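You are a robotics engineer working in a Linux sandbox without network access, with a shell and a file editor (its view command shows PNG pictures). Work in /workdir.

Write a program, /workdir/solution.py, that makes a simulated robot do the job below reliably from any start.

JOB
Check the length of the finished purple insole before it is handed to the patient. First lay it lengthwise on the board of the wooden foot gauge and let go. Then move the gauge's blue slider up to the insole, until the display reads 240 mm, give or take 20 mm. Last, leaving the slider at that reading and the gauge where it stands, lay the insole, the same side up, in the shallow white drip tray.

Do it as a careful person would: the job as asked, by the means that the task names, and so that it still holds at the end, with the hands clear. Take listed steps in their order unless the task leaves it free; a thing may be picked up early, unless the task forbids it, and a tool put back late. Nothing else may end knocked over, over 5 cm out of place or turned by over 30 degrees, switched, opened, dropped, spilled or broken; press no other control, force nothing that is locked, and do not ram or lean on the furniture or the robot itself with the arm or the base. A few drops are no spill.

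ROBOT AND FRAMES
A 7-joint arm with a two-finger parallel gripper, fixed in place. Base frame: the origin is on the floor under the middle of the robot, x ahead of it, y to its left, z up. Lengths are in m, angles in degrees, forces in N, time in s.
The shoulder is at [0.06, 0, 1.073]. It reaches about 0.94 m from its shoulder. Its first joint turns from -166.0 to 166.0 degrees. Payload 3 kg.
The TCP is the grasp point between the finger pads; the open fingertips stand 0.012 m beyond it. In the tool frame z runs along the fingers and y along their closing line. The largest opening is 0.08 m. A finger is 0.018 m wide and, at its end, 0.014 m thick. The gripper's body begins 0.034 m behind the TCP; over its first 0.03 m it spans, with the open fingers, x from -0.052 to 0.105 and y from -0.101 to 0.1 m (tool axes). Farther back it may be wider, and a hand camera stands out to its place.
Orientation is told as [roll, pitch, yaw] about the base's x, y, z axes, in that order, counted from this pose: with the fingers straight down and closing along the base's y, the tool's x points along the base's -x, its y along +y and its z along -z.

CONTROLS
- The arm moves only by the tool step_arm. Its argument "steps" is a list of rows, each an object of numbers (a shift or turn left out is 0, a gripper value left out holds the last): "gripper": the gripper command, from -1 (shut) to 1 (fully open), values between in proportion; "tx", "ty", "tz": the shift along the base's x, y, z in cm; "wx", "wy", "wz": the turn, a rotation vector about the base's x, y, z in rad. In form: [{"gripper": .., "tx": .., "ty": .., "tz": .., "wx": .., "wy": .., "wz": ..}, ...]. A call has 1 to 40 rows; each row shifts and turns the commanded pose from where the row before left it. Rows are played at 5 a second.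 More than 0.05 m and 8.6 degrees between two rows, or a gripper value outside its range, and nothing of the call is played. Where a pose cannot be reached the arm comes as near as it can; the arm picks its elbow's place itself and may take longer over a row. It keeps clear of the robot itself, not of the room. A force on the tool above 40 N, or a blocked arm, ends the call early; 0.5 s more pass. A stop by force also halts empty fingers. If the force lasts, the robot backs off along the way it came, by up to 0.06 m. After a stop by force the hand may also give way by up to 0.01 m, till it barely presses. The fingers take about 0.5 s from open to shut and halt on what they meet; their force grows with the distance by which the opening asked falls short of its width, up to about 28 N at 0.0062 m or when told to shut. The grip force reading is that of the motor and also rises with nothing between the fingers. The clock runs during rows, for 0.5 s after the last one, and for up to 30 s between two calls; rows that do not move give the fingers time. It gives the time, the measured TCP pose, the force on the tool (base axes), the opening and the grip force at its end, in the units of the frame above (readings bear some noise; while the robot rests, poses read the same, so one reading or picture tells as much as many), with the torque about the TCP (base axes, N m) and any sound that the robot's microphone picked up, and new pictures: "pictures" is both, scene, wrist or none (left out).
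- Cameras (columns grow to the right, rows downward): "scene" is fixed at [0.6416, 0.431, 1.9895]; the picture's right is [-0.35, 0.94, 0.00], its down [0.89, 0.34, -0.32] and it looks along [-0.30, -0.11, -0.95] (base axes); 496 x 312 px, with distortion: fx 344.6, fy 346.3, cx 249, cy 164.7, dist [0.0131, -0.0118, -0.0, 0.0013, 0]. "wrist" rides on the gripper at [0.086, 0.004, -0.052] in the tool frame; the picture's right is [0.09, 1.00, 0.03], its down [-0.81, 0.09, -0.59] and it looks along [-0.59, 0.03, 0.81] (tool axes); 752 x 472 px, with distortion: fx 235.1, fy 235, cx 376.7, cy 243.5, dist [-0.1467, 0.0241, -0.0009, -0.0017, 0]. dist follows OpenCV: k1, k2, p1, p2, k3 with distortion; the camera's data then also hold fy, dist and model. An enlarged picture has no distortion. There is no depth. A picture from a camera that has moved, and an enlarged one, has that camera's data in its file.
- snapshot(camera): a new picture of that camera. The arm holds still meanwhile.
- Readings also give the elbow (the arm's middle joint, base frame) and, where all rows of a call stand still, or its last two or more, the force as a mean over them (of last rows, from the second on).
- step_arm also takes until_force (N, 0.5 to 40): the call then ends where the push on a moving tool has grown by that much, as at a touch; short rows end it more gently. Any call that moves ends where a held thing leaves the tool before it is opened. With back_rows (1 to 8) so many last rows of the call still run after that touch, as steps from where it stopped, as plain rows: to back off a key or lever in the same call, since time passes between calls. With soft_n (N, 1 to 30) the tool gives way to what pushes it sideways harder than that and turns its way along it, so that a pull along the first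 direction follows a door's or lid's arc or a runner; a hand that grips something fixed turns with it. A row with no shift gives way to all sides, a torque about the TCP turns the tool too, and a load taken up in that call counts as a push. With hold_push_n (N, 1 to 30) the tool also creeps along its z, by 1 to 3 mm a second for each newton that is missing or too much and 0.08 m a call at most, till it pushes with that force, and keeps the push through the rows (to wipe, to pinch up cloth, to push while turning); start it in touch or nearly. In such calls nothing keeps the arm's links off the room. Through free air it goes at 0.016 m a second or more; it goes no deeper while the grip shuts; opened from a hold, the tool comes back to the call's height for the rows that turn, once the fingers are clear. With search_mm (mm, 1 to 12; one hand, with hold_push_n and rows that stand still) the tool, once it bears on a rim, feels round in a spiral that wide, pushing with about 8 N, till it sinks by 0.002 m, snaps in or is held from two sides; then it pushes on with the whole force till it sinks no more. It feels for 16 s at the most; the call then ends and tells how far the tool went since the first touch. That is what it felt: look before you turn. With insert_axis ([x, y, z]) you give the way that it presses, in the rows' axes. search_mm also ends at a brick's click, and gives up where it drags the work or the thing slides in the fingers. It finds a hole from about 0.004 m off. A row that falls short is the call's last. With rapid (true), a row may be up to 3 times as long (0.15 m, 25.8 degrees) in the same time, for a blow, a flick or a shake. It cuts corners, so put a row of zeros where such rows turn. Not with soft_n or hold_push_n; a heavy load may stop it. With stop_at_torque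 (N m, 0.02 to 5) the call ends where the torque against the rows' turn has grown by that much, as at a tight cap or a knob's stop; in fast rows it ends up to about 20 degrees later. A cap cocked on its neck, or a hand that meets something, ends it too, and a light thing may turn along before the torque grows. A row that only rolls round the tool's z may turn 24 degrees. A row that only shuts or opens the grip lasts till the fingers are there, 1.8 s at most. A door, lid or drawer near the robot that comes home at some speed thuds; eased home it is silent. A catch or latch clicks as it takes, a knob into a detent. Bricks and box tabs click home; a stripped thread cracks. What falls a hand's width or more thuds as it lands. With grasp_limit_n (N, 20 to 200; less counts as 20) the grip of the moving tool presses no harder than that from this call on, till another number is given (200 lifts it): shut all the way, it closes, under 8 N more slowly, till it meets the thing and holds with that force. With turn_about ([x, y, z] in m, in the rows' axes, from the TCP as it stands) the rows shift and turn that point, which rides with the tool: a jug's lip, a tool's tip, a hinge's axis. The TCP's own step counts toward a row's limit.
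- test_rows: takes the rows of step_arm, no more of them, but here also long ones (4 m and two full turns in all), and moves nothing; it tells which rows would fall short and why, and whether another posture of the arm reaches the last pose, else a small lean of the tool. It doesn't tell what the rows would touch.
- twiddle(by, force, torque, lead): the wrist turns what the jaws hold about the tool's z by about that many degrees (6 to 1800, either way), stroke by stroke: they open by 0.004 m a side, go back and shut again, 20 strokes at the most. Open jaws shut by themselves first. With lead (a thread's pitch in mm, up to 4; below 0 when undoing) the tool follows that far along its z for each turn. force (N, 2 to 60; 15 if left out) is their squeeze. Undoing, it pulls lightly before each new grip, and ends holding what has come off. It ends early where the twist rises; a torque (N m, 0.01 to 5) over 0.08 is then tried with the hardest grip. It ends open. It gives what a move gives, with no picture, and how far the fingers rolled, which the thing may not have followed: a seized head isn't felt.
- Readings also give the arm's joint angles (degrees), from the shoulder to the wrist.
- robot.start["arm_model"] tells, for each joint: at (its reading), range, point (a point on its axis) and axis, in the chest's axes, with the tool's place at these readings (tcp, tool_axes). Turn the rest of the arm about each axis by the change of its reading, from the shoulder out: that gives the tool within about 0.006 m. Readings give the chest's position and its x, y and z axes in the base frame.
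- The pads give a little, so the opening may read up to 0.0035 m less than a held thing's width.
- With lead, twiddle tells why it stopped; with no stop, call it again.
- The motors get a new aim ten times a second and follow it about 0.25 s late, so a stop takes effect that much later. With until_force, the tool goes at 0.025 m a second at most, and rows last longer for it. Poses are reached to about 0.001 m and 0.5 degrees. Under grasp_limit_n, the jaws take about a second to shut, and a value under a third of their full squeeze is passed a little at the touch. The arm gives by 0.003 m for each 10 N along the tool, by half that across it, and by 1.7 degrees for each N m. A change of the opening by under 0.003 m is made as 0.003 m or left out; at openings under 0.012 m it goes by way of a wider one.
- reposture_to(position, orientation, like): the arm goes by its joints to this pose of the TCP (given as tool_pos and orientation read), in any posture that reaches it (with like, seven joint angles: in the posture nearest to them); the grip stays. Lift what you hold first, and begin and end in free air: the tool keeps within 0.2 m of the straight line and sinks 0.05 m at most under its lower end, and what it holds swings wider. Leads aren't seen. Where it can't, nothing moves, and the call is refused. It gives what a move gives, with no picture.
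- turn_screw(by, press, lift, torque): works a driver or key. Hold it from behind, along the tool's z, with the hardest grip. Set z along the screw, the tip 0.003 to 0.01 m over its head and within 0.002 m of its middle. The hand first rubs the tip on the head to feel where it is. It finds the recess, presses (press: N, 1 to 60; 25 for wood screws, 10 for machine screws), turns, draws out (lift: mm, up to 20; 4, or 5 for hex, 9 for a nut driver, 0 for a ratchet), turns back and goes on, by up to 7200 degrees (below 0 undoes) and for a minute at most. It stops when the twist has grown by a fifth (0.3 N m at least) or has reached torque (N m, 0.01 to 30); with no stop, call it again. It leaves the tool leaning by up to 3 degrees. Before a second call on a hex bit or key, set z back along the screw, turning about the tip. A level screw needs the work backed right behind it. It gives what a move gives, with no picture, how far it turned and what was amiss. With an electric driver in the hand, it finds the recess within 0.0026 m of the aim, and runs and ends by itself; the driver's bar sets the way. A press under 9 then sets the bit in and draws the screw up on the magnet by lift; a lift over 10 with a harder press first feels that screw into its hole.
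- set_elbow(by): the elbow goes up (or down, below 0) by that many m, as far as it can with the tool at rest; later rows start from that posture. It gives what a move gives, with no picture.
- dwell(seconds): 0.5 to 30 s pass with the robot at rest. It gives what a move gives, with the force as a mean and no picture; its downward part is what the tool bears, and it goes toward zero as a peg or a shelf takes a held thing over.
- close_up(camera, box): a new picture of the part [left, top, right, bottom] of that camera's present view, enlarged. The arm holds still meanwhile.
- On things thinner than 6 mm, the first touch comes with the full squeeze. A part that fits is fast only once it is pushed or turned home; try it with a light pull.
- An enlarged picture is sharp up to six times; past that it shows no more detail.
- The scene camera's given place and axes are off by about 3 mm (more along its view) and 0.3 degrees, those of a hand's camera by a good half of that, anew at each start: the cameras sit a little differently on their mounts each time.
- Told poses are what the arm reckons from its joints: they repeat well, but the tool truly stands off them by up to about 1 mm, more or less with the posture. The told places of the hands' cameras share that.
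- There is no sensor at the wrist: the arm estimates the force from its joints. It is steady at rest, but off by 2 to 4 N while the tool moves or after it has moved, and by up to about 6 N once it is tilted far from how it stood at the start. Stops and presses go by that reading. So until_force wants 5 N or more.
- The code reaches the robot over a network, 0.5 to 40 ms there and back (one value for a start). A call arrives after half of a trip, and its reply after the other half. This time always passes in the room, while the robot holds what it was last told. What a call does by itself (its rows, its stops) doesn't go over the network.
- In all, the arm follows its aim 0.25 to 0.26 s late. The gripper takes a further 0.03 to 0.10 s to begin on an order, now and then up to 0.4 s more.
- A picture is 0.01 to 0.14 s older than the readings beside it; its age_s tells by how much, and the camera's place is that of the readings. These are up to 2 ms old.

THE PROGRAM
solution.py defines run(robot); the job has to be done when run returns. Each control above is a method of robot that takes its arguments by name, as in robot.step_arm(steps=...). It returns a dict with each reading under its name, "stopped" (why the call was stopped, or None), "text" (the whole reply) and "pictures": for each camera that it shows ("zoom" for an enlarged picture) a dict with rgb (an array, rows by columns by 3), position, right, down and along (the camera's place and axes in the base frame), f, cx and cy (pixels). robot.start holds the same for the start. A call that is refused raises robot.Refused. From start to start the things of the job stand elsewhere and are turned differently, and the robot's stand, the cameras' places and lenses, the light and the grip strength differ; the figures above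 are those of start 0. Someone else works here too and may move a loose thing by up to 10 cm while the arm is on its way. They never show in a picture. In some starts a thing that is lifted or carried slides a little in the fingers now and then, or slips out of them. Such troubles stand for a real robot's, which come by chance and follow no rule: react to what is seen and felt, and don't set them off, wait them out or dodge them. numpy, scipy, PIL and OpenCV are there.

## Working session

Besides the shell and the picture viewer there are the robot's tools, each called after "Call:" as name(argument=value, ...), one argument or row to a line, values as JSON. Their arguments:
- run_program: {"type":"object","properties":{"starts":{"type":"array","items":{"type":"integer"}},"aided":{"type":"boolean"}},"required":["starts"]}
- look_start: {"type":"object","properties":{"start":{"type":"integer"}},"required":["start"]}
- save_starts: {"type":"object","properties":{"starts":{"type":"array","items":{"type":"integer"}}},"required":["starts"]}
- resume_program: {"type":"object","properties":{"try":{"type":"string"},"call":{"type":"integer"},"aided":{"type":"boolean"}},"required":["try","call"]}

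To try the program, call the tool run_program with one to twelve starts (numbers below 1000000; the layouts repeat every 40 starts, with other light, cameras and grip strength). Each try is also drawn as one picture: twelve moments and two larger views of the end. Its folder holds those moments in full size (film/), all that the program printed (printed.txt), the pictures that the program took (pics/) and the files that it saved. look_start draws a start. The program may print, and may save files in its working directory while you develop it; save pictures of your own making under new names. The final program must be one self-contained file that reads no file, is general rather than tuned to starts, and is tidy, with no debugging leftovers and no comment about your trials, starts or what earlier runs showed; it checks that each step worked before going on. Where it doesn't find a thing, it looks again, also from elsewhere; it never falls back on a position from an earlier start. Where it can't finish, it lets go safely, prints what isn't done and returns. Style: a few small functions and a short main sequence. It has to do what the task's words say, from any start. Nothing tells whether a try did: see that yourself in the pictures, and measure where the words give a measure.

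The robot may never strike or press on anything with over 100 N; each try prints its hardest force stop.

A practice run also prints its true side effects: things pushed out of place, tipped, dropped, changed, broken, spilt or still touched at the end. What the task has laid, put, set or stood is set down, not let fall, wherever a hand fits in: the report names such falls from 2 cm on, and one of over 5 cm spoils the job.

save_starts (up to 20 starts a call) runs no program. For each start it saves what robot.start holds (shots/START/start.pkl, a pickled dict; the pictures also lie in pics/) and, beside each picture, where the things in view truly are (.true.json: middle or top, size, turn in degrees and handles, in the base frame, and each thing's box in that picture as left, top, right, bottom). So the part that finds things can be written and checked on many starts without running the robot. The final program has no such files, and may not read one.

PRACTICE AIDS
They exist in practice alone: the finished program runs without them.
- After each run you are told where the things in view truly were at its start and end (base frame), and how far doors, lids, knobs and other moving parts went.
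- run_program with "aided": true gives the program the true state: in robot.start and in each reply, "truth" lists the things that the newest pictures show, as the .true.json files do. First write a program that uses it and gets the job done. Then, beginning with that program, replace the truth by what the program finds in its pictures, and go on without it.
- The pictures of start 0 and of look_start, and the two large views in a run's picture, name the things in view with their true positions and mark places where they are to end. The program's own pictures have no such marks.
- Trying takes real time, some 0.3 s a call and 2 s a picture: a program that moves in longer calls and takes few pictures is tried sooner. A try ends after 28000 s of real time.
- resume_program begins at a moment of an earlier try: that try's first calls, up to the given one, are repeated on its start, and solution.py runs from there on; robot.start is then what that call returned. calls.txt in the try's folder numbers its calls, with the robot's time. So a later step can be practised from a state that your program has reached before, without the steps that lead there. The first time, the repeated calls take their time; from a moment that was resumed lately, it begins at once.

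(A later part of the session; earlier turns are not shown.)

```bash
cd /workdir && for r in 016_start36 016_start37 016_start38 016_start39; do echo "=========== $r"; tail -1 runs/$r/solution.py | cut -c1-400; cat runs/$r/printed.txt | cut -c1-120; dev/lg $r | grep -n -B6 -A12 "ease_out" | grep -v "fit_\|match_tray" | cut -c1-170 | head -70; done
```

```text
=========== 016_start36
_DROPS.update({(0.4292, 0.1771, 1.236): [('lay_on_gauge', 0, 195), ('lay_on_gauge', 0, 178), ('lay_in_tray', 0, 150)], (0.322, 0.2563, 1.2306): [('lay_on_gauge', 0, 210), ('lay_on_gauge', 0, 168), ('lay_in_tray', 0, 170)], (0.4624, 0.219, 1.2512): [('lay_on_gauge', 0, 226), ('lay_on_gauge', 0, 188), ('lay_in_tray', 0, 128)], (0.2142, 0.3421, 1.2191): [('lay_on_gauge', 0, 246), ('lay_on_gauge', 0, 
Trouble: TEST DROP
Trouble: the fingers missed the insole
Trouble: the fingers missed the insole
Trouble: stopped in row 12: the force on the tool passed its limit at 76 N (the readings are from after the stop); the c
Trouble: TEST DROP
Trouble: the insole has been moved
Trouble: stopped in row 1: the force on the tool passed its limit at 72 N (the readings are from after the stop); the co
Trouble: the fingers missed the insole
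Not done: laying the insole on the gauge, moving the slider up to the insole, laying the insole in the tray, leaving the
55- TRUE ins [339.7 -57.2 -13.7 -0.2] tilt 0 tray [596.9 26.8 -10. 86.8] gauge [ 0. 0. 0. -0.2] read 290.0
57- #20 t=32.9 [288.7 -54.6 18.7 175.2 -9.9 0.5] op 0.0694 F [-0.9, -0.1, 0.4] touch 
58- #21 t=35.5 [288.6 -54.6 10.1 175.2 -10.2 0.5] op 0.0692 F [0.3, -0.3, 0.4] touch stopped in row 11
59- #22 t=36.8 [288.6 -54.8 10.3 175.2 -9.7 0.9] op 0.0692 F [-0.4, 0.0, 0.5] touch stopped in row 4
60- #23 t=37.5 [288.7 -55. 10.3 175.2 -9.8 0.9] op 0.0694 F [0.0, -0.6, 0.3] 
61:>> ease_out
62- #24 t=38.3 [288.4 -54.8 40.5 175.2 -9.7 0.9] op 0.0694 F [-1.3, 0.0, -0.2] 
63- #25 t=41.0 [288.4 -54.8 40.8 175.2 -9.7 0.9] op 0.0 F [-1.5, -0.3, -0.1] 
64- #26 t=41.9 [344.2 -57.9 36.4 180. -0.3 0.2] op 0.0 F [-1.5, -0.5, 0.1] 
65- #27 t=47.3 [343.8 -56.8 8.3 179.9 0.1 -0.1] op 0.0 F [-1.0, 0.4, 1.2] touch stopped in row 24
66- #28 t=48.6 [343.9 -56.7 8.3 179.9 0.1 -0.1] op 0.0 F [-0.1, 0.0, 0.6] touch stopped in row 4
67- #29 t=50.5 [344. -66.6 7.9 179.9 0.1 -0.4] op 0.0 F [1.6, 0.3, 3.9] 
68- #30 t=51.7 [343.6 -67.5 85.7 179.9 0.1 -0.1] op 0.0 F [-0.2, -0.8, -0.8] 
69->> locate_insole
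70- #31 t=54.8 [278.3 -76.8 150.1 89.6 -0.2 0. ] op 0.0 F [-0.8, 0.3, -0.8] 
71- #32 t=55.6 [278.8 -76.7 149.8 89.8 -0.1 0.1] op 0.0 F [-0.2, 0.6, -0.8] 
72- TRUE ins [338.7 -65.7 -13.7 -0.2] tilt 0 tray [596.9 26.8 -10. 86.8] gauge [ 0. 0. 0. -0.2] read 290.0
--
163- TRUE ins [187.1 -5.1 1.3 -86.2] tilt 18 tray [596.9 26.8 -10. 86.8] gauge [ 0. 0. 0. -0.2] read 266.5
165- #74 t=128.1 [194.2 42.9 36.9 85.7 -11.6 21.5] op 0.07 F [-0.4, 0.8, 0.1] touch 
166- #75 t=131.0 [189. 43.7 26.8 85.6 -11.7 22.1] op 0.07 F [-0.4, 0.2, 0.7] touch stopped in row 12
167- #76 t=132.3 [189.5 43.4 26.7 85.7 -11.5 22.1] op 0.07 F [0.2, 0.5, 1.3] touch stopped in row 4
168- #77 t=133.0 [189.5 43.5 26.8 85.7 -11.5 22.1] op 0.07 F [0.1, 0.3, 1.2] 
169:>> ease_out
170- #78 t=133.9 [189.7 44. 57.2 85.8 -11.5 21.6] op 0.07 F [0.1, 0.2, 0.7] 
171- #79 t=136.8 [190.5 43.3 56.6 85.8 -11.5 21.5] op 0.0 F [-0.2, 0.7, -1.5] 
172- #80 t=138.2 [184.2 -9.6 53.5 94.1 0.1 -0.2] op 0.0 F [-0.3, 0.1, -0.7] 
173- #81 t=143.8 [183.8 -9.8 22.2 94.2 -0.3 0.3] op 0.0 F [-0.3, -1.3, 1.9] touch stopped in row 25
174- #82 t=145.2 [184.1 -10. 22.2 94.2 -0.1 0.2] op 0.0 F [-0.5, -0.9, 0.3] touch stopped in row 4
175- #83 t=150.3 [213.7 -36.6 19.6 94.2 -0.2 0.2] op 0.0 F [-0.6, 0.1, 0.4] 
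176- #84 t=151.4 [213.7 -36.9 99.8 94.2 -0.1 0.1] op 0.0 F [0.7, 0.4, -0.5] 
177->> locate_insole
178- #85 t=152.6 [123.6 -25.3 150.1 90. 0.1 -0.1] op 0.0 F [-0.4, 0.4, -0.6] 
179- #86 t=153.3 [124.4 -25.8 149.8 89.8 0.3 0.2] op 0.0 F [-1.1, -0.1, -1.2] 
180- TRUE ins [195.4 -13.9 0.3 -82.2] tilt 12 tray [596.9 26.8 -10. 86.8] gauge [ 0. 0. 0. -0.2] read 265.3
--
221- TRUE ins [178.5 -17.5 2.3 -80.2] tilt 15 tray [596.9 26.8 -10. 86.8] gauge [ 0. 0. 0. -0.2] read 260.9
223- #106 t=188.1 [179.3 33.5 39.6 92.2 -14. 19.3] op 0.07 F [-0.4, 0.2, -0.1] touch 
224- #107 t=190.5 [177.1 33.9 31.8 92.1 -14. 19.3] op 0.07 F [-0.1, -0.5, 0.8] touch stopped in row 9
225- #108 t=191.8 [177.1 33.6 31.5 92.1 -14. 19.3] op 0.07 F [0.6, 0.3, 2.5] touch stopped in row 4
226- #109 t=192.5 [177.1 33.6 31.6 92.1 -14. 19.3] op 0.07 F [0.5, 0.3, 2.4] 
227:>> ease_out
228- #110 t=193.3 [177. 33.7 60.9 92.2 -14. 19.2] op 0.07 F [-0.4, -0.2, 0.4] 
229- #111 t=196.2 [176.9 33.8 61.1 92.2 -14. 19.2] op 0.0 F [-0.3, -0.3, 0.7] 
230- #112 t=197.6 [178.1 -19.6 53.8 100.1 0.2 -0.1] op 0.0 F [0.1, -0.1, -0.1] 
231- #113 t=203.2 [177.5 -19.3 23. 100.5 0. 0.2] op 0.0 F [-1.2, -1.3, 0.7] touch stopped in row 25
232- #114 t=204.5 [177.5 -19.2 23. 100.5 0. 0.2] op 0.0 F [-0.6, -0.4, 0.0] touch stopped in row 4
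233- #115 t=209.7 [208.9 -44.1 20.8 100.5 0. 0.2] op 0.0 F [1.1, 0.6, -1.3] 
234- #116 t=210.8 [208.4 -44.6 100.8 100.5 0. 0.2] op 0.0 F [-1.2, -0.9, -0.2] 
235->> locate_insole
236- #117 t=211.9 [117.5 -33.8 149.7 89.5 0. -0.1] op 0.0 F [0.5, -0.5, 1.1] 
237- #118 t=212.7 [117.6 -33.9 150.1 89.6 -0.1 0.1] op 0.0 F [0.3, 0.0, 0.8] 
238- TRUE ins [188.7 -22.7 0.3 -83.2] tilt 13 tray [596.9 26.8 -10. 86.8] gauge [ 0. 0. 0. -0.2] read 259.2
--
247- TRUE ins [188.7 -22.7 0.3 -83.2] tilt 13 tray [596.9 26.8 -10. 86.8] gauge [ 0. 0. 0. -0.2] read 259.2
249- #123 t=222.1 [190.9 23.3 37.6 90.4 -14.1 15.4] op 0.0694 F [-0.4, -0.9, 0.3] touch 
250- #124 t=225.3 [187.2 23.9 25.5 90.2 -14.5 15.4] op 0.0694 F [0.1, -1.3, 1.8] touch stopped in row 14
251- #125 t=226.7 [187.3 23.8 25.5 90.2 -14.5 15.4] op 0.0694 F [0.2, -1.8, 1.5] touch stopped in row 4
252- #126 t=227.5 [187.2 23.9 25.5 90.2 -14.5 15.4] op 0.0694 F [0.2, -1.5, 1.0] 
253:>> ease_out
254- #127 t=228.2 [187.4 23.9 55.4 90.2 -14.7 15.5] op 0.0694 F [-0.1, -0.1, 0.2] 
255- #128 t=230.9 [187.4 23.8 55.3 90.1 -14.8 15.5] op 0.0 F [-0.5, -0.3, 0.2] 
256- #129 t=232.3 [188.2 -29.3 51.4 97.8 0.2 -0.1] op 0.0 F [0.2, 1.4, -0.4] 
257- #130 t=237.8 [187.7 -30.1 19.9 97.6 -0.3 0.2] op 0.0 F [-1.0, -1.4, 0.9] touch stopped in row 25
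258- #131 t=239.1 [187.8 -29.7 19.9 98. -0.3 0.2] op 0.0 F [-0.8, -0.8, 1.4] touch stopped in row 4
259- #132 t=244.2 [219.6 -53.4 18. 98. 0.1 -0.1] op 0.0 F [-0.2, -0.3, 0.1] 
260- #133 t=245.4 [220.7 -53.9 97.3 98. 0.1 -0.2] op 0.0 F [-0.5, 0.8, -0.1] 
261->> locate_insole
262- #134 t=246.7 [126.6 -43.8 149.9 89.7 0. 0.2] op 0.0 F [-1.4, -0.7, -0.3] 
263- #135 t=247.5 [126.9 -43.8 149.9 89.8 0. 0.3] op 0.0 F [-1.5, -0.7, -0.5] 
=========== 016_start37
_DROPS.update({(0.4292, 0.1771, 1.236): [('lay_on_gauge', 0, 195), ('lay_on_gauge', 0, 178), ('lay_in_tray', 0, 150)], (0.322, 0.2563, 1.2306): [('lay_on_gauge', 0, 210), ('lay_on_gauge', 0, 168), ('lay_in_tray', 0, 170)], (0.4624, 0.219, 1.2512): [('lay_on_gauge', 0, 226), ('lay_on_gauge', 0, 188), ('lay_in_tray', 0, 128)], (0.2142, 0.3421, 1.2191): [('lay_on_gauge', 0, 246), ('lay_on_gauge', 0, 
Trouble: TEST DROP
Trouble: stopped in row 1: the force on the tool passed its limit at 130 N (the readings are from after the stop); the c
Trouble: TEST DROP
Trouble: the insole lies below the worktop, where the hand does not fit
Trouble: the insole lies below the worktop, where the hand does not fit
Trouble: the insole lies below the worktop, where the hand does not fit
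Trouble: the insole lies below the worktop, where the hand does not fit
Trouble: the insole lies below the worktop, where the hand does not fit
Not done: laying the insole on the gauge, moving the slider up to the insole, laying the insole in the tray, leaving the
55- TRUE ins [340.2 -56.3 -13.7 -0.2] tilt 0 tray [611.7 50.5 -10. 89.8] gauge [ 0. 0. 0. -0.2] read 290.0
57- #20 t=32.9 [289.8 -55.6 19.4 175.2 -10. -0.3] op 0.0701 F [-0.9, 1.7, 0.0] touch 
58- #21 t=35.4 [290.7 -55.8 9.2 175.3 -10.3 -0.8] op 0.0698 F [-0.8, -0.5, 2.3] touch stopped in row 10
59- #22 t=36.6 [290.7 -55.8 9.3 175.3 -10.3 -0.8] op 0.0698 F [-0.2, 0.0, 2.1] touch stopped in row 4
60- #23 t=37.4 [290.7 -55.9 9.3 175.3 -10.3 -0.8] op 0.0701 F [-0.2, 0.0, 1.8] 
61:>> ease_out
62- #24 t=38.1 [290.2 -56.1 38.9 175.3 -10.3 -0.7] op 0.0701 F [1.1, 0.3, 0.7] 
63- #25 t=41.8 [290.3 -56.1 38.9 175.3 -10.3 -0.7] op 0.0 F [1.1, 0.1, 0.9] 
64- #26 t=42.8 [ 345.2 -55.5 37.5 -179.4 0.2 0.2] op 0.0 F [0.2, 1.0, 1.6] 
65- #27 t=48.1 [ 344.9 -56. 8.7 -179.5 -0.1 -0.3] op 0.0 F [0.0, 0.3, -0.9] touch stopped in row 24
66- #28 t=49.4 [ 345. -55.8 8.8 -179.5 -0.1 -0.3] op 0.0 F [-1.0, -0.5, 0.1] touch stopped in row 4
67- #29 t=51.3 [ 345.1 -64.9 8.1 -179.6 -0.1 -0.5] op 0.0 F [1.5, -0.1, 4.8] 
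68- #30 t=52.4 [ 345.3 -65.4 86.5 -179.5 0. -0.3] op 0.0 F [0.6, 0.7, -0.1] 
69->> locate_insole
70- #31 t=55.5 [280.1 -76.5 150.3 90.1 0. 0.5] op 0.0 F [1.2, 2.9, -0.9] 
71- #32 t=56.3 [280.1 -76.4 150.1 90.3 -0. 0.5] op 0.0 F [1.2, 2.8, -0.6] 
72- TRUE ins [339.6 -64.1 -13.7 -0.2] tilt 0 tray [611.7 50.5 -10. 89.8] gauge [ 0. 0. 0. -0.2] read 290.0
--
132- #59 t=98.4 [201.9 30.9 44.9 87.8 -9.8 0.1] op 0.0701 F [0.6, 0.6, 0.8] 
133- TRUE ins [203.2 -19.2 0.3 -87.2] tilt 1 tray [611.7 50.5 -10. 89.8] gauge [ 0. 0. 0. -0.2] read 287.9
135- #60 t=99.5 [201.8 30.7 44.4 88. -10.3 1. ] op 0.0701 F [-0.2, -0.4, -0.6] touch stopped in row 3
136- #61 t=100.9 [201.6 30.8 44.1 88. -10.4 1.4] op 0.0701 F [-0.9, 0.1, 1.0] touch stopped in row 5
137- #62 t=101.7 [201.6 30.7 44.2 88. -10.4 1.3] op 0.0701 F [-0.7, 0.2, 1.1] 
138:>> ease_out
139- #63 t=102.4 [201.5 30.5 74.7 88.1 -10.4 1.2] op 0.0701 F [-0.8, 1.6, 0.2] 
140- #64 t=105.9 [201.6 30.6 74.6 88.1 -10.4 1.2] op 0.0 F [-0.7, 1.7, 0.3] 
141- #65 t=107.0 [202.8 -27.4 50.6 94. -0.1 0. ] op 0.0 F [0.1, 0.9, 0.8] 
142- #66 t=112.4 [202.3 -27.2 20.3 93.4 0.1 -0.1] op 0.0 F [-0.5, 2.0, -0.5] touch stopped in row 25
143- #67 t=113.3 [202.1 -27.4 22. 93.4 -0.1 -0.2] op 0.0 F [0.8, 3.2, 0.4] touch stopped in row 3
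144- #68 t=114.1 [202.4 -29.1 33.2 93.1 -1. -0.4] op 0.0 F [-0.6, -1.7, 5.4] touch stopped in row 1
145- #69 t=114.7 [202.8 -27.7 21.8 93.3 -0.1 -0.4] op 0.0 F [-0.7, 1.5, -0.7] touch stopped in row 1
146- #70 t=115.2 [202.7 -27. 22.1 93.3 -0.2 -0.3] op 0.0 F [-0.6, 1.9, 0.9] stopped in row 1
147: !! ease_out stopped in row 1
148- !! pick stopped in row 1
149- !! lay_on_gauge stopped in row 1
150-PRINT Trouble: stopped in row 1
151->> let_go
152- #71 t=116.4 [203. -27.9 21.3 93.3 -0.1 -0.3] op 0.04 F [-1.5, 0.9, 0.1] 
153- #72 t=118.5 [203.5 -27.9 129.6 93.3 0. -0.3] op 0.04 F [-1.2, 2.1, -1.3] 
154->> lay_on_gauge
155->> read_gauge
156- #73 t=120.0 [ 38.6 -19.7 150.9 90.2 -0.2 -0.2] op 0.04 F [1.1, 0.5, -2.0] 
157- #74 t=120.8 [ 38.5 -19.8 150.9 90.3 -0.2 -0.1] op 0.04 F [0.9, 0.5, -1.8] 
158- TRUE ins [228.3 -45.1 -7.7 -73.2] tilt 7 tray [611.7 50.5 -10. 89.8] gauge [-0.7 -0.7 0. -0.2] read 286.5
--
175- #82 t=131.4 [213.7 -2.1 63.1 102.8 -18. -2.2] op 0.0701 F [-1.9, -0.3, 3.5] 
176- TRUE ins [228.3 -45.1 -7.7 -73.2] tilt 7 tray [611.7 50.5 -10. 89.8] gauge [-0.7 -0.7 0. -0.2] read 286.2
178- #83 t=132.7 [213.5 -2.3 63. 102.6 -18.1 -2.1] op 0.0701 F [-0.2, 0.0, 2.9] touch stopped in row 3
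179- #84 t=134.2 [213.5 -1.8 62.6 102.7 -17.8 -1.7] op 0.0701 F [-1.1, 1.0, 5.2] touch stopped in row 5
180- #85 t=134.9 [214.4 -2.4 63. 102.4 -17.6 -2.1] op 0.0701 F [-0.6, -0.3, 4.6] 
181:>> ease_out
182- #86 t=135.7 [213.8 -2.3 91.6 102.5 -17.4 -2.4] op 0.0701 F [0.3, 0.2, 0.9] 
183- #87 t=139.4 [214.4 -2. 91.8 102.5 -17.5 -2.4] op 0.0 F [0.7, 0.4, 1.0] 
184- #88 t=140.7 [229. -51.6 42.9 107.1 0. 0.2] op 0.0 F [1.3, 0.8, 0.7] 
185- #89 t=145.8 [229. -51.4 15.2 107.1 0. 0.2] op 0.0 F [-0.5, 2.2, 1.1] touch stopped in row 23
186- #90 t=146.9 [229. -51.4 15.2 107.1 0. 0.2] op 0.0 F [-1.3, 0.9, 2.1] touch stopped in row 3
187- #91 t=151.8 [260.2 -76.3 13. 107.5 -0.1 0.1] op 0.0 F [1.3, 0.1, -0.1] 
188- #92 t=153.0 [260.8 -76.3 93.1 107.5 -0.1 0.1] op 0.0 F [-1.3, 2.6, 0.1] 
189->> locate_insole
190- #93 t=154.3 [167.6 -67.2 149.7 90. -0. -0.3] op 0.0 F [0.4, 0.8, 0.3] 
191- #94 t=155.0 [167.7 -67.2 149.7 90.2 0. -0.2] op 0.0 F [0.4, -1.3, 0.0] 
192- TRUE ins [250.5 -62.5 -9.7 -73.2] tilt 7 tray [611.7 50.5 -10. 89.8] gauge [-0.7 -0.7 0. -0.2] read 287.1
=========== 016_start38
_DROPS.update({(0.4292, 0.1771, 1.236): [('lay_on_gauge', 0, 195), ('lay_on_gauge', 0, 178), ('lay_in_tray', 0, 150)], (0.322, 0.2563, 1.2306): [('lay_on_gauge', 0, 210), ('lay_on_gauge', 0, 168), ('lay_in_tray', 0, 170)], (0.4624, 0.219, 1.2512): [('lay_on_gauge', 0, 226), ('lay_on_gauge', 0, 188), ('lay_in_tray', 0, 128)], (0.2142, 0.3421, 1.2191): [('lay_on_gauge', 0, 246), ('lay_on_gauge', 0, 
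Trouble: TEST DROP
Trouble: TEST DROP
Trouble: stopped in row 8: the force on the tool passed its limit at 116 N (the readings are from after the stop); the c
Trouble: TEST DROP
Done: the gauge reads 234 mm and the insole lies in the tray.
57- TRUE ins [339.9 -55.5 -14.7 -0. ] tilt 0 tray [626.6 39.2 -10. 92. ] gauge [ 0. 0. 0. -0.] read 290.0
59- #22 t=35.8 [291. -55.5 18. 175.2 -9.8 -0.3] op 0.0701 F [2.3, 0.4, -1.8] touch 
60- #23 t=38.2 [291. -55. 9.1 175.3 -9.8 -0.4] op 0.0698 F [0.1, -0.4, -0.4] touch stopped in row 9
61- #24 t=39.5 [291.2 -54.8 9.1 175.2 -9.9 -0.4] op 0.0698 F [0.0, 0.2, -1.0] touch stopped in row 4
62- #25 t=40.2 [291.2 -55. 9.2 175.2 -9.9 -0.2] op 0.0701 F [0.8, 0.4, -2.1] 
63:>> ease_out
64- #26 t=40.9 [291. -55.5 38.9 175.1 -9.5 0.1] op 0.0701 F [0.2, 1.8, -3.1] 
65- #27 t=42.4 [290.9 -55.5 39.2 175.1 -9.5 0.1] op 0.0 F [0.3, 1.9, -2.4] 
66- #28 t=43.4 [ 346.3 -56.3 36.3 -179.9 -0.3 -0.2] op 0.0 F [-0.3, 1.0, -1.6] 
67- #29 t=48.7 [ 345.6 -55.6 8.3 -179.9 0.1 0.1] op 0.0 F [0.8, -0.6, -1.2] touch stopped in row 24
68- #30 t=50.0 [ 345.9 -55.8 8.1 -179.9 0.1 0.1] op 0.0 F [0.0, 0.2, -1.5] touch stopped in row 4
69- #31 t=51.9 [ 346. -64.1 7.9 -179.9 0.1 -0.2] op 0.0 F [2.2, 1.9, 2.9] 
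70- #32 t=53.0 [ 346.3 -65.4 86.1 -179.9 0.1 0.1] op 0.0 F [1.5, 0.0, 0.1] 
71->> locate_insole
72- #33 t=56.1 [280.4 -75.6 150.5 89.9 -0.2 -0.3] op 0.0 F [1.0, 0.8, -2.0] 
73- #34 t=56.9 [280.6 -75.8 150.3 90.1 -0.2 -0.3] op 0.0 F [1.0, 0.9, -1.8] 
74- TRUE ins [339.8 -64. -14.7 -0. ] tilt 0 tray [626.6 39.2 -10. 92. ] gauge [ 0. 0. 0. -0.] read 290.0
--
134- TRUE ins [221.3 -6. -4.7 -89. ] tilt 7 tray [626.6 39.2 -10. 92. ] gauge [ 0. 0. 0. -0.] read 289.5
136- #61 t=97.8 [219.6 42.6 32.7 87.2 -15.4 -4. ] op 0.0701 F [0.5, 0.6, 1.2] touch 
137- #62 t=101.2 [221.3 43.7 17.3 87.2 -15.8 -3.6] op 0.0701 F [2.3, 0.5, -0.1] touch stopped in row 15
138- #63 t=102.3 [220.8 43.9 17.4 86.9 -15.5 -3.8] op 0.0698 F [0.0, 0.2, 3.1] touch stopped in row 3
139- #64 t=103.0 [221.6 44.8 17.5 86.9 -15.5 -3.8] op 0.0701 F [0.2, 1.3, 0.3] 
140:>> ease_out
141- #65 t=103.7 [221.6 44.8 47.7 87. -15.8 -4.2] op 0.0701 F [0.8, 1.4, -0.6] 
142- #66 t=105.0 [221.4 44.9 48. 87. -15.8 -4.2] op 0.0 F [0.5, 1.0, -0.7] 
143- #67 t=106.2 [221.3 -9.8 45.5 91.2 0. -0.1] op 0.0 F [1.7, -0.3, -0.9] 
144- #68 t=111.1 [221.5 -9.4 19.5 91.1 0. -0.1] op 0.0 F [-0.3, -0.6, -0.1] touch stopped in row 22
145- #69 t=112.4 [221.5 -9.3 19.6 91.1 0. -0.2] op 0.0 F [1.8, -0.4, 0.2] touch stopped in row 4
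146- #70 t=117.5 [246.3 -40.9 17.7 91.1 0. -0.1] op 0.0 F [1.1, 1.4, -1.7] 
147- #71 t=118.7 [246.9 -41.6 97.6 91.1 0. -0.1] op 0.0 F [-0.5, 0.7, -3.2] 
148->> locate_insole
149- #72 t=119.8 [161.4 -24.2 149.1 89.9 0.1 -0.2] op 0.0 F [0.9, 0.3, -1.5] 
150- #73 t=120.5 [161.7 -24.1 149.2 89.9 0. -0.1] op 0.0 F [0.2, 0.7, -1.8] 
151- TRUE ins [239.2 -28.9 -6.7 -87. ] tilt 7 tray [626.6 39.2 -10. 92. ] gauge [ 0. 0. 0. -0.] read 282.3
--
160- TRUE ins [239.2 -28.9 -6.7 -87. ] tilt 7 tray [626.6 39.2 -10. 92. ] gauge [ 0. 0. 0. -0.] read 282.3
162- #78 t=128.6 [236.9 17.8 31.7 89.1 -16.8 -1. ] op 0.0694 F [1.0, 0.2, -0.9] touch 
163- #79 t=130.9 [237.3 19.4 23.4 89.1 -16.4 -0.7] op 0.0694 F [0.4, 0.8, -1.4] touch stopped in row 9
164- #80 t=132.2 [237.1 19.7 23. 89. -16.2 -0.6] op 0.0694 F [-0.1, -0.7, 0.8] touch stopped in row 4
165- #81 t=133.0 [237.9 18.8 23.1 89. -16.3 -0.8] op 0.0694 F [-0.6, 1.0, 0.3] 
166:>> ease_out
167- #82 t=133.7 [237.8 18.7 52.8 89.1 -16.5 -1.1] op 0.0694 F [1.6, 1.6, 0.2] 
168- #83 t=135.0 [237.8 18.9 52.9 89.1 -16.5 -1.1] op 0.0 F [0.8, 1.4, -0.6] 
169- #84 t=136.1 [239.5 -32.4 44.2 93.4 0. 0.1] op 0.0 F [2.3, 1.0, -1.3] 
170- #85 t=140.8 [239.7 -32.3 17.5 93.8 0.1 0. ] op 0.0 F [0.1, 1.0, -0.6] touch stopped in row 21
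171- #86 t=142.1 [239.7 -32.4 17.6 93.8 0.1 0. ] op 0.0 F [-0.5, 2.6, 0.1] touch stopped in row 4
172- #87 t=147.2 [263.9 -64.5 15.2 93.8 0.1 0.1] op 0.0 F [0.8, 2.2, -1.2] 
173- #88 t=148.3 [263.9 -64.5 95.8 93.8 0.1 0.1] op 0.0 F [0.5, 1.3, -2.2] 
174->> locate_insole
175- #89 t=149.4 [179.6 -48.2 149.1 89.6 -0.1 -0.4] op 0.0 F [0.8, 0.6, -0.8] 
176- #90 t=150.2 [179.6 -48.3 149.1 89.7 -0.1 -0.2] op 0.0 F [0.1, 0.7, -0.3] 
177- TRUE ins [246.1 -39. -6.7 -86. ] tilt 7 tray [626.6 39.2 -10. 92. ] gauge [ 0. 0. 0. -0.] read 281.9
--
186- TRUE ins [246.1 -39. -6.7 -86. ] tilt 7 tray [626.6 39.2 -10. 92. ] gauge [ 0. 0. 0. -0.] read 281.9
188- #95 t=158.3 [245.3 8.1 31.9 88.7 -17.3 1. ] op 0.0698 F [1.5, 1.1, -1.4] touch 
189- #96 t=161.2 [245.6 8.4 19.1 88.8 -17.4 1.3] op 0.0698 F [0.3, 0.4, -0.3] touch stopped in row 12
190- #97 t=162.4 [244.8 8.5 19.5 88.7 -17.6 1.1] op 0.0698 F [1.0, 1.0, -0.3] touch stopped in row 3
191- #98 t=163.1 [245.4 8.6 20. 88.8 -17.3 0.7] op 0.0698 F [1.6, 0.7, 0.1] 
192:>> ease_out
193- #99 t=163.8 [245.1 8.6 49.3 88.8 -17.2 0.6] op 0.0698 F [0.9, 0.8, -0.6] 
194- #100 t=165.1 [245.1 8.6 49.7 88.8 -17.3 0.6] op 0.0 F [1.0, 0.0, -1.0] 
195- #101 t=166.3 [248. -43.7 43.1 93.9 -0.4 -0.2] op 0.0 F [0.0, 1.0, -1.9] 
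196- #102 t=171.2 [247.9 -43. 16.4 93.9 0. 0.1] op 0.0 F [-1.5, -0.4, -0.3] touch stopped in row 22
197- #103 t=172.5 [247.9 -42.8 16.4 93.9 0. 0.1] op 0.0 F [-0.3, 0.3, -0.5] touch stopped in row 4
198- #104 t=177.6 [274.6 -73.2 14. 93.9 0. 0.2] op 0.0 F [0.3, 1.0, 1.4] 
199- #105 t=178.7 [274.2 -73.3 94.7 93.9 0.2 -0.2] op 0.0 F [0.3, 0.8, -0.4] 
200->> locate_insole
201- #106 t=179.8 [187. -57.5 149.4 89.9 -0.2 -0.1] op 0.0 F [0.6, -0.3, -0.9] 
202- #107 t=180.6 [187.4 -57.5 148.9 90. -0.2 -0. ] op 0.0 F [0.3, 0.3, -1.3] 
=========== 016_start39
_DROPS.update({(0.4292, 0.1771, 1.236): [('lay_on_gauge', 0, 195), ('lay_on_gauge', 0, 178), ('lay_in_tray', 0, 150)], (0.322, 0.2563, 1.2306): [('lay_on_gauge', 0, 210), ('lay_on_gauge', 0, 168), ('lay_in_tray', 0, 170)], (0.4624, 0.219, 1.2512): [('lay_on_gauge', 0, 226), ('lay_on_gauge', 0, 188), ('lay_in_tray', 0, 128)], (0.2142, 0.3421, 1.2191): [('lay_on_gauge', 0, 246), ('lay_on_gauge', 0, 
Trouble: TEST DROP
Trouble: TEST DROP
Trouble: the insole has been moved
Trouble: TEST DROP
Done: the gauge reads 241 mm and the insole lies in the tray.
55- TRUE ins [340.2 -54.6 -14.7 0.5] tilt 0 tray [585. 40.9 -10. 80.5] gauge [0. 0. 0. 0.5] read 290.0
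57- #20 t=32.1 [288.9 -54.6 16.5 175.4 -9.7 0.5] op 0.0711 F [-0.2, -0.1, -0.7] touch 
58- #21 t=34.2 [288.7 -54.5 9.5 175.4 -9.7 0.4] op 0.0711 F [-1.8, -0.5, 2.8] touch stopped in row 8
59- #22 t=35.4 [288.8 -54.4 9.3 175.4 -9.7 0.2] op 0.0711 F [1.3, 0.6, 1.2] touch stopped in row 3
60- #23 t=36.1 [288.8 -54.4 9.4 175.4 -9.7 0.2] op 0.0711 F [1.2, 0.4, 1.4] 
61:>> ease_out
62- #24 t=36.9 [289.7 -54.8 40.2 175.4 -9.7 0.2] op 0.0711 F [-0.4, -1.6, -0.2] 
63- #25 t=39.2 [289. -54.8 39.7 175.8 -9.7 0.3] op 0.0008 F [-1.5, 0.4, -0.5] 
64- #26 t=40.1 [ 344.8 -54.5 34.9 -179.4 0.1 0.2] op 0.0008 F [-1.3, 0.9, 0.2] 
65- #27 t=44.9 [ 343.9 -54.2 8.5 -179.4 0.1 0.1] op 0.0008 F [-1.1, -0.5, 0.9] touch stopped in row 21
66- #28 t=46.1 [ 344.3 -54. 8.5 -179.4 0. -0.1] op 0.0008 F [-0.5, -0.6, 0.6] touch stopped in row 3
67- #29 t=48.0 [ 344.6 -63.7 8. -179.4 0. -0.3] op 0.0008 F [1.0, 0.9, 3.9] 
68- #30 t=49.2 [ 344.5 -64.4 86.2 -179.4 0.1 -0.1] op 0.0008 F [0.5, -0.6, -1.6] 
69->> locate_insole
70- #31 t=52.3 [279.2 -76.4 148.6 90.5 -0.2 -0.1] op 0.0008 F [0.2, -0.4, -1.0] 
71- #32 t=53.0 [279.3 -76.3 148.6 90.8 -0.2 -0.1] op 0.0008 F [0.1, -0.3, -1.0] 
72- TRUE ins [340.5 -63.8 -14.7 0.5] tilt 0 tray [585. 40.9 -10. 80.5] gauge [0. 0. 0. 0.5] read 290.0
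--
132- TRUE ins [251.2 -16.7 -4.7 -56.5] tilt 8 tray [585. 40.9 -10. 80.5] gauge [0. 0. 0. 0.5] read 289.7
134- #59 t=95.2 [225.4 19.6 30.7 120.1 -15.6 -4.6] op 0.0699 F [-0.3, -0.5, -1.1] touch 
135- #60 t=97.7 [226.7 22.1 19.4 120.1 -15.6 -4.5] op 0.0699 F [-1.3, -0.1, -1.1] touch stopped in row 10
136- #61 t=98.7 [226.8 22.1 19.1 120.1 -15.6 -4.5] op 0.0699 F [-0.8, -2.4, 0.8] touch stopped in row 2
137- #62 t=99.4 [226.8 22.1 19.1 120.1 -15.6 -4.6] op 0.0699 F [-0.9, -2.0, 0.2] 
138:>> ease_out
139- #63 t=100.2 [226.7 22. 49.3 120.1 -15.6 -4.6] op 0.0699 F [-1.1, 0.5, 0.2] 
140- #64 t=102.5 [226.8 22. 49.2 120.1 -15.6 -4.6] op 0.0011 F [-1.1, 0.6, 0.3] 
141- #65 t=103.6 [255.2 -22.2 44.3 124.1 -0.1 -0.3] op 0.0011 F [-0.5, -0.1, 0.3] 
142- #66 t=108.1 [255.6 -22.7 19.1 124.1 0. -0.3] op 0.0011 F [-1.0, -0.4, 2.2] touch stopped in row 20
143- #67 t=109.1 [255. -21.9 19.3 124.1 0.2 0.1] op 0.0011 F [-0.8, -0.1, 0.6] touch stopped in row 2
144- #68 t=110.3 [255.5 -22.2 19.3 124.1 0.2 0.1] op 0.0011 F [-0.8, -0.2, -0.3] touch stopped in row 3
145- #69 t=115.4 [277.8 -55.6 17.1 124.4 0.1 0. ] op 0.0 F [0.2, -0.3, 0.2] 
146- #70 t=116.5 [278. -56.1 97.5 124.4 0. 0. ] op 0.0 F [1.2, -0.4, -1.4] 
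147->> locate_insole
148- #71 t=118.1 [192.3 -37.8 147.6 90.4 0. -0.3] op 0.0 F [0.3, -1.3, -0.4] 
149- #72 t=118.8 [192.3 -38. 147.5 90.6 0.1 -0.2] op 0.0 F [0.1, -0.5, -0.9] 
150- TRUE ins [258.5 -29. -6.7 -56.5] tilt 7 tray [585. 40.9 -10. 80.5] gauge [0. 0. 0. 0.5] read 289.2
--
401- TRUE ins [62.6 39.7 22.3 17.5] tilt 16 tray [585. 40.9 -10. 80.5] gauge [-0.1 -1.4 0. -0.5] read 240.4
403- #180 t=288.6 [ 11.3 29. 42.2 -168.6 2. 11.4] op 0.0699 F [-2.5, -0.3, 0.2] touch 
404- #181 t=292.1 [ 14.7 26.2 28.1 -169.1 2.2 10.6] op 0.0699 F [-1.3, -1.0, 0.1] touch stopped in row 15
405- #182 t=293.3 [ 14.7 26.7 28.3 -169. 2.1 11. ] op 0.0699 F [-0.5, -2.4, -0.4] touch stopped in row 3
406- #183 t=294.0 [ 14.4 26.2 28.6 -169. 2.5 11.2] op 0.0699 F [-1.4, -0.4, -0.1] 
407:>> ease_out
408- #184 t=294.8 [ 14.1 25.6 59.4 -169. 2.6 11.2] op 0.0699 F [-1.0, -0.3, -1.2] 
409- #185 t=297.1 [ 14.2 26.3 58.7 -169. 2.3 11.5] op 0.0 F [-0.6, -1.7, -0.3] 
410- #186 t=298.0 [ 70.2 38.4 72.5 -161.8 -0.1 -0.1] op 0.0 F [-1.1, 0.5, 1.1] 
411- #187 t=303.6 [ 70.7 39.2 42.3 -161.9 0. 0. ] op 0.0 F [-0.4, -1.1, 0.3] touch stopped in row 25
412- #188 t=304.9 [ 70.5 39.4 42.3 -161.9 0. 0. ] op 0.0 F [-0.1, -0.1, 0.9] touch stopped in row 4
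413- #189 t=310.0 [ 34.7 22.8 39.8 -161.9 0.1 0. ] op 0.0 F [-0.3, 0.4, -0.2] 
414- #190 t=311.1 [ 34.7 22.7 120.1 -161.9 0.1 0. ] op 0.0 F [0.0, 0.0, 0.0] 
415->> locate_insole
416- #191 t=315.0 [ 39.6 16.3 148.9 90.3 0. -0.1] op 0.0 F [-1.7, 0.1, -1.0] 
417- #192 t=315.8 [ 39.7 16.3 148.9 90.4 0. -0.1] op 0.0 F [-1.5, 0.0, -1.0] 
418- TRUE ins [37.4 30.2 18.3 18.5] tilt 14 tray [585. 40.9 -10. 80.5] gauge [-0.1 -1.4 0. -0.5] read 240.9
--
427- TRUE ins [37.4 30.2 18.3 18.5] tilt 14 tray [585. 40.9 -10. 80.5] gauge [-0.1 -1.4 0. -0.5] read 240.9
429- #197 t=327.2 [ -12.3 18.7 41.3 -167.3 0.4 10. ] op 0.0699 F [-1.7, 0.1, -0.3] touch 
430- #198 t=330.2 [ -9.7 17.6 28.9 -167.5 0.1 9.9] op 0.0699 F [-1.0, -0.1, -0.6] touch stopped in row 13
431- #199 t=331.5 [ -9.7 17.6 28.9 -167.6 0.4 9.9] op 0.0695 F [-2.1, -1.1, 1.4] touch stopped in row 4
432- #200 t=332.2 [ -9.6 17.5 28.9 -167.6 0.4 10. ] op 0.0699 F [-1.7, -0.6, -0.1] 
433:>> ease_out
434- #201 t=332.9 [ -10. 17.1 58.4 -167.5 0.4 10. ] op 0.0699 F [-0.3, -1.6, -0.5] 
435- #202 t=335.3 [ -9.9 17.2 58.6 -167.5 0.2 10.2] op 0.0004 F [1.3, -1.3, 0.0] 
436- #203 t=336.2 [ 46.9 31.4 69.4 -160.7 0.1 0.1] op 0.0004 F [0.4, -0.1, 1.5] 
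437- #204 t=341.9 [ 46.1 31.7 38.4 -160.8 0.2 0.2] op 0.0004 F [-0.2, -0.1, 0.7] touch stopped in row 26
438- #205 t=343.2 [ 46.1 31.7 38.4 -160.8 0.2 0.2] op 0.0004 F [0.3, -0.8, 1.0] touch stopped in row 4
439- #206 t=348.1 [ 10. 14.5 36.2 -160.8 -0.1 -0.1] op 0.0004 F [1.0, 0.2, 0.7] 
440- #207 t=349.2 [ 10.1 14.1 116.5 -160.8 -0.1 -0.2] op 0.0004 F [0.0, 0.3, -0.1] 
441->> locate_insole
442- #208 t=352.9 [ 40.9 10.1 148. 90.1 0.1 -0. ] op 0.0004 F [-0.6, 0.6, 1.9] 
```

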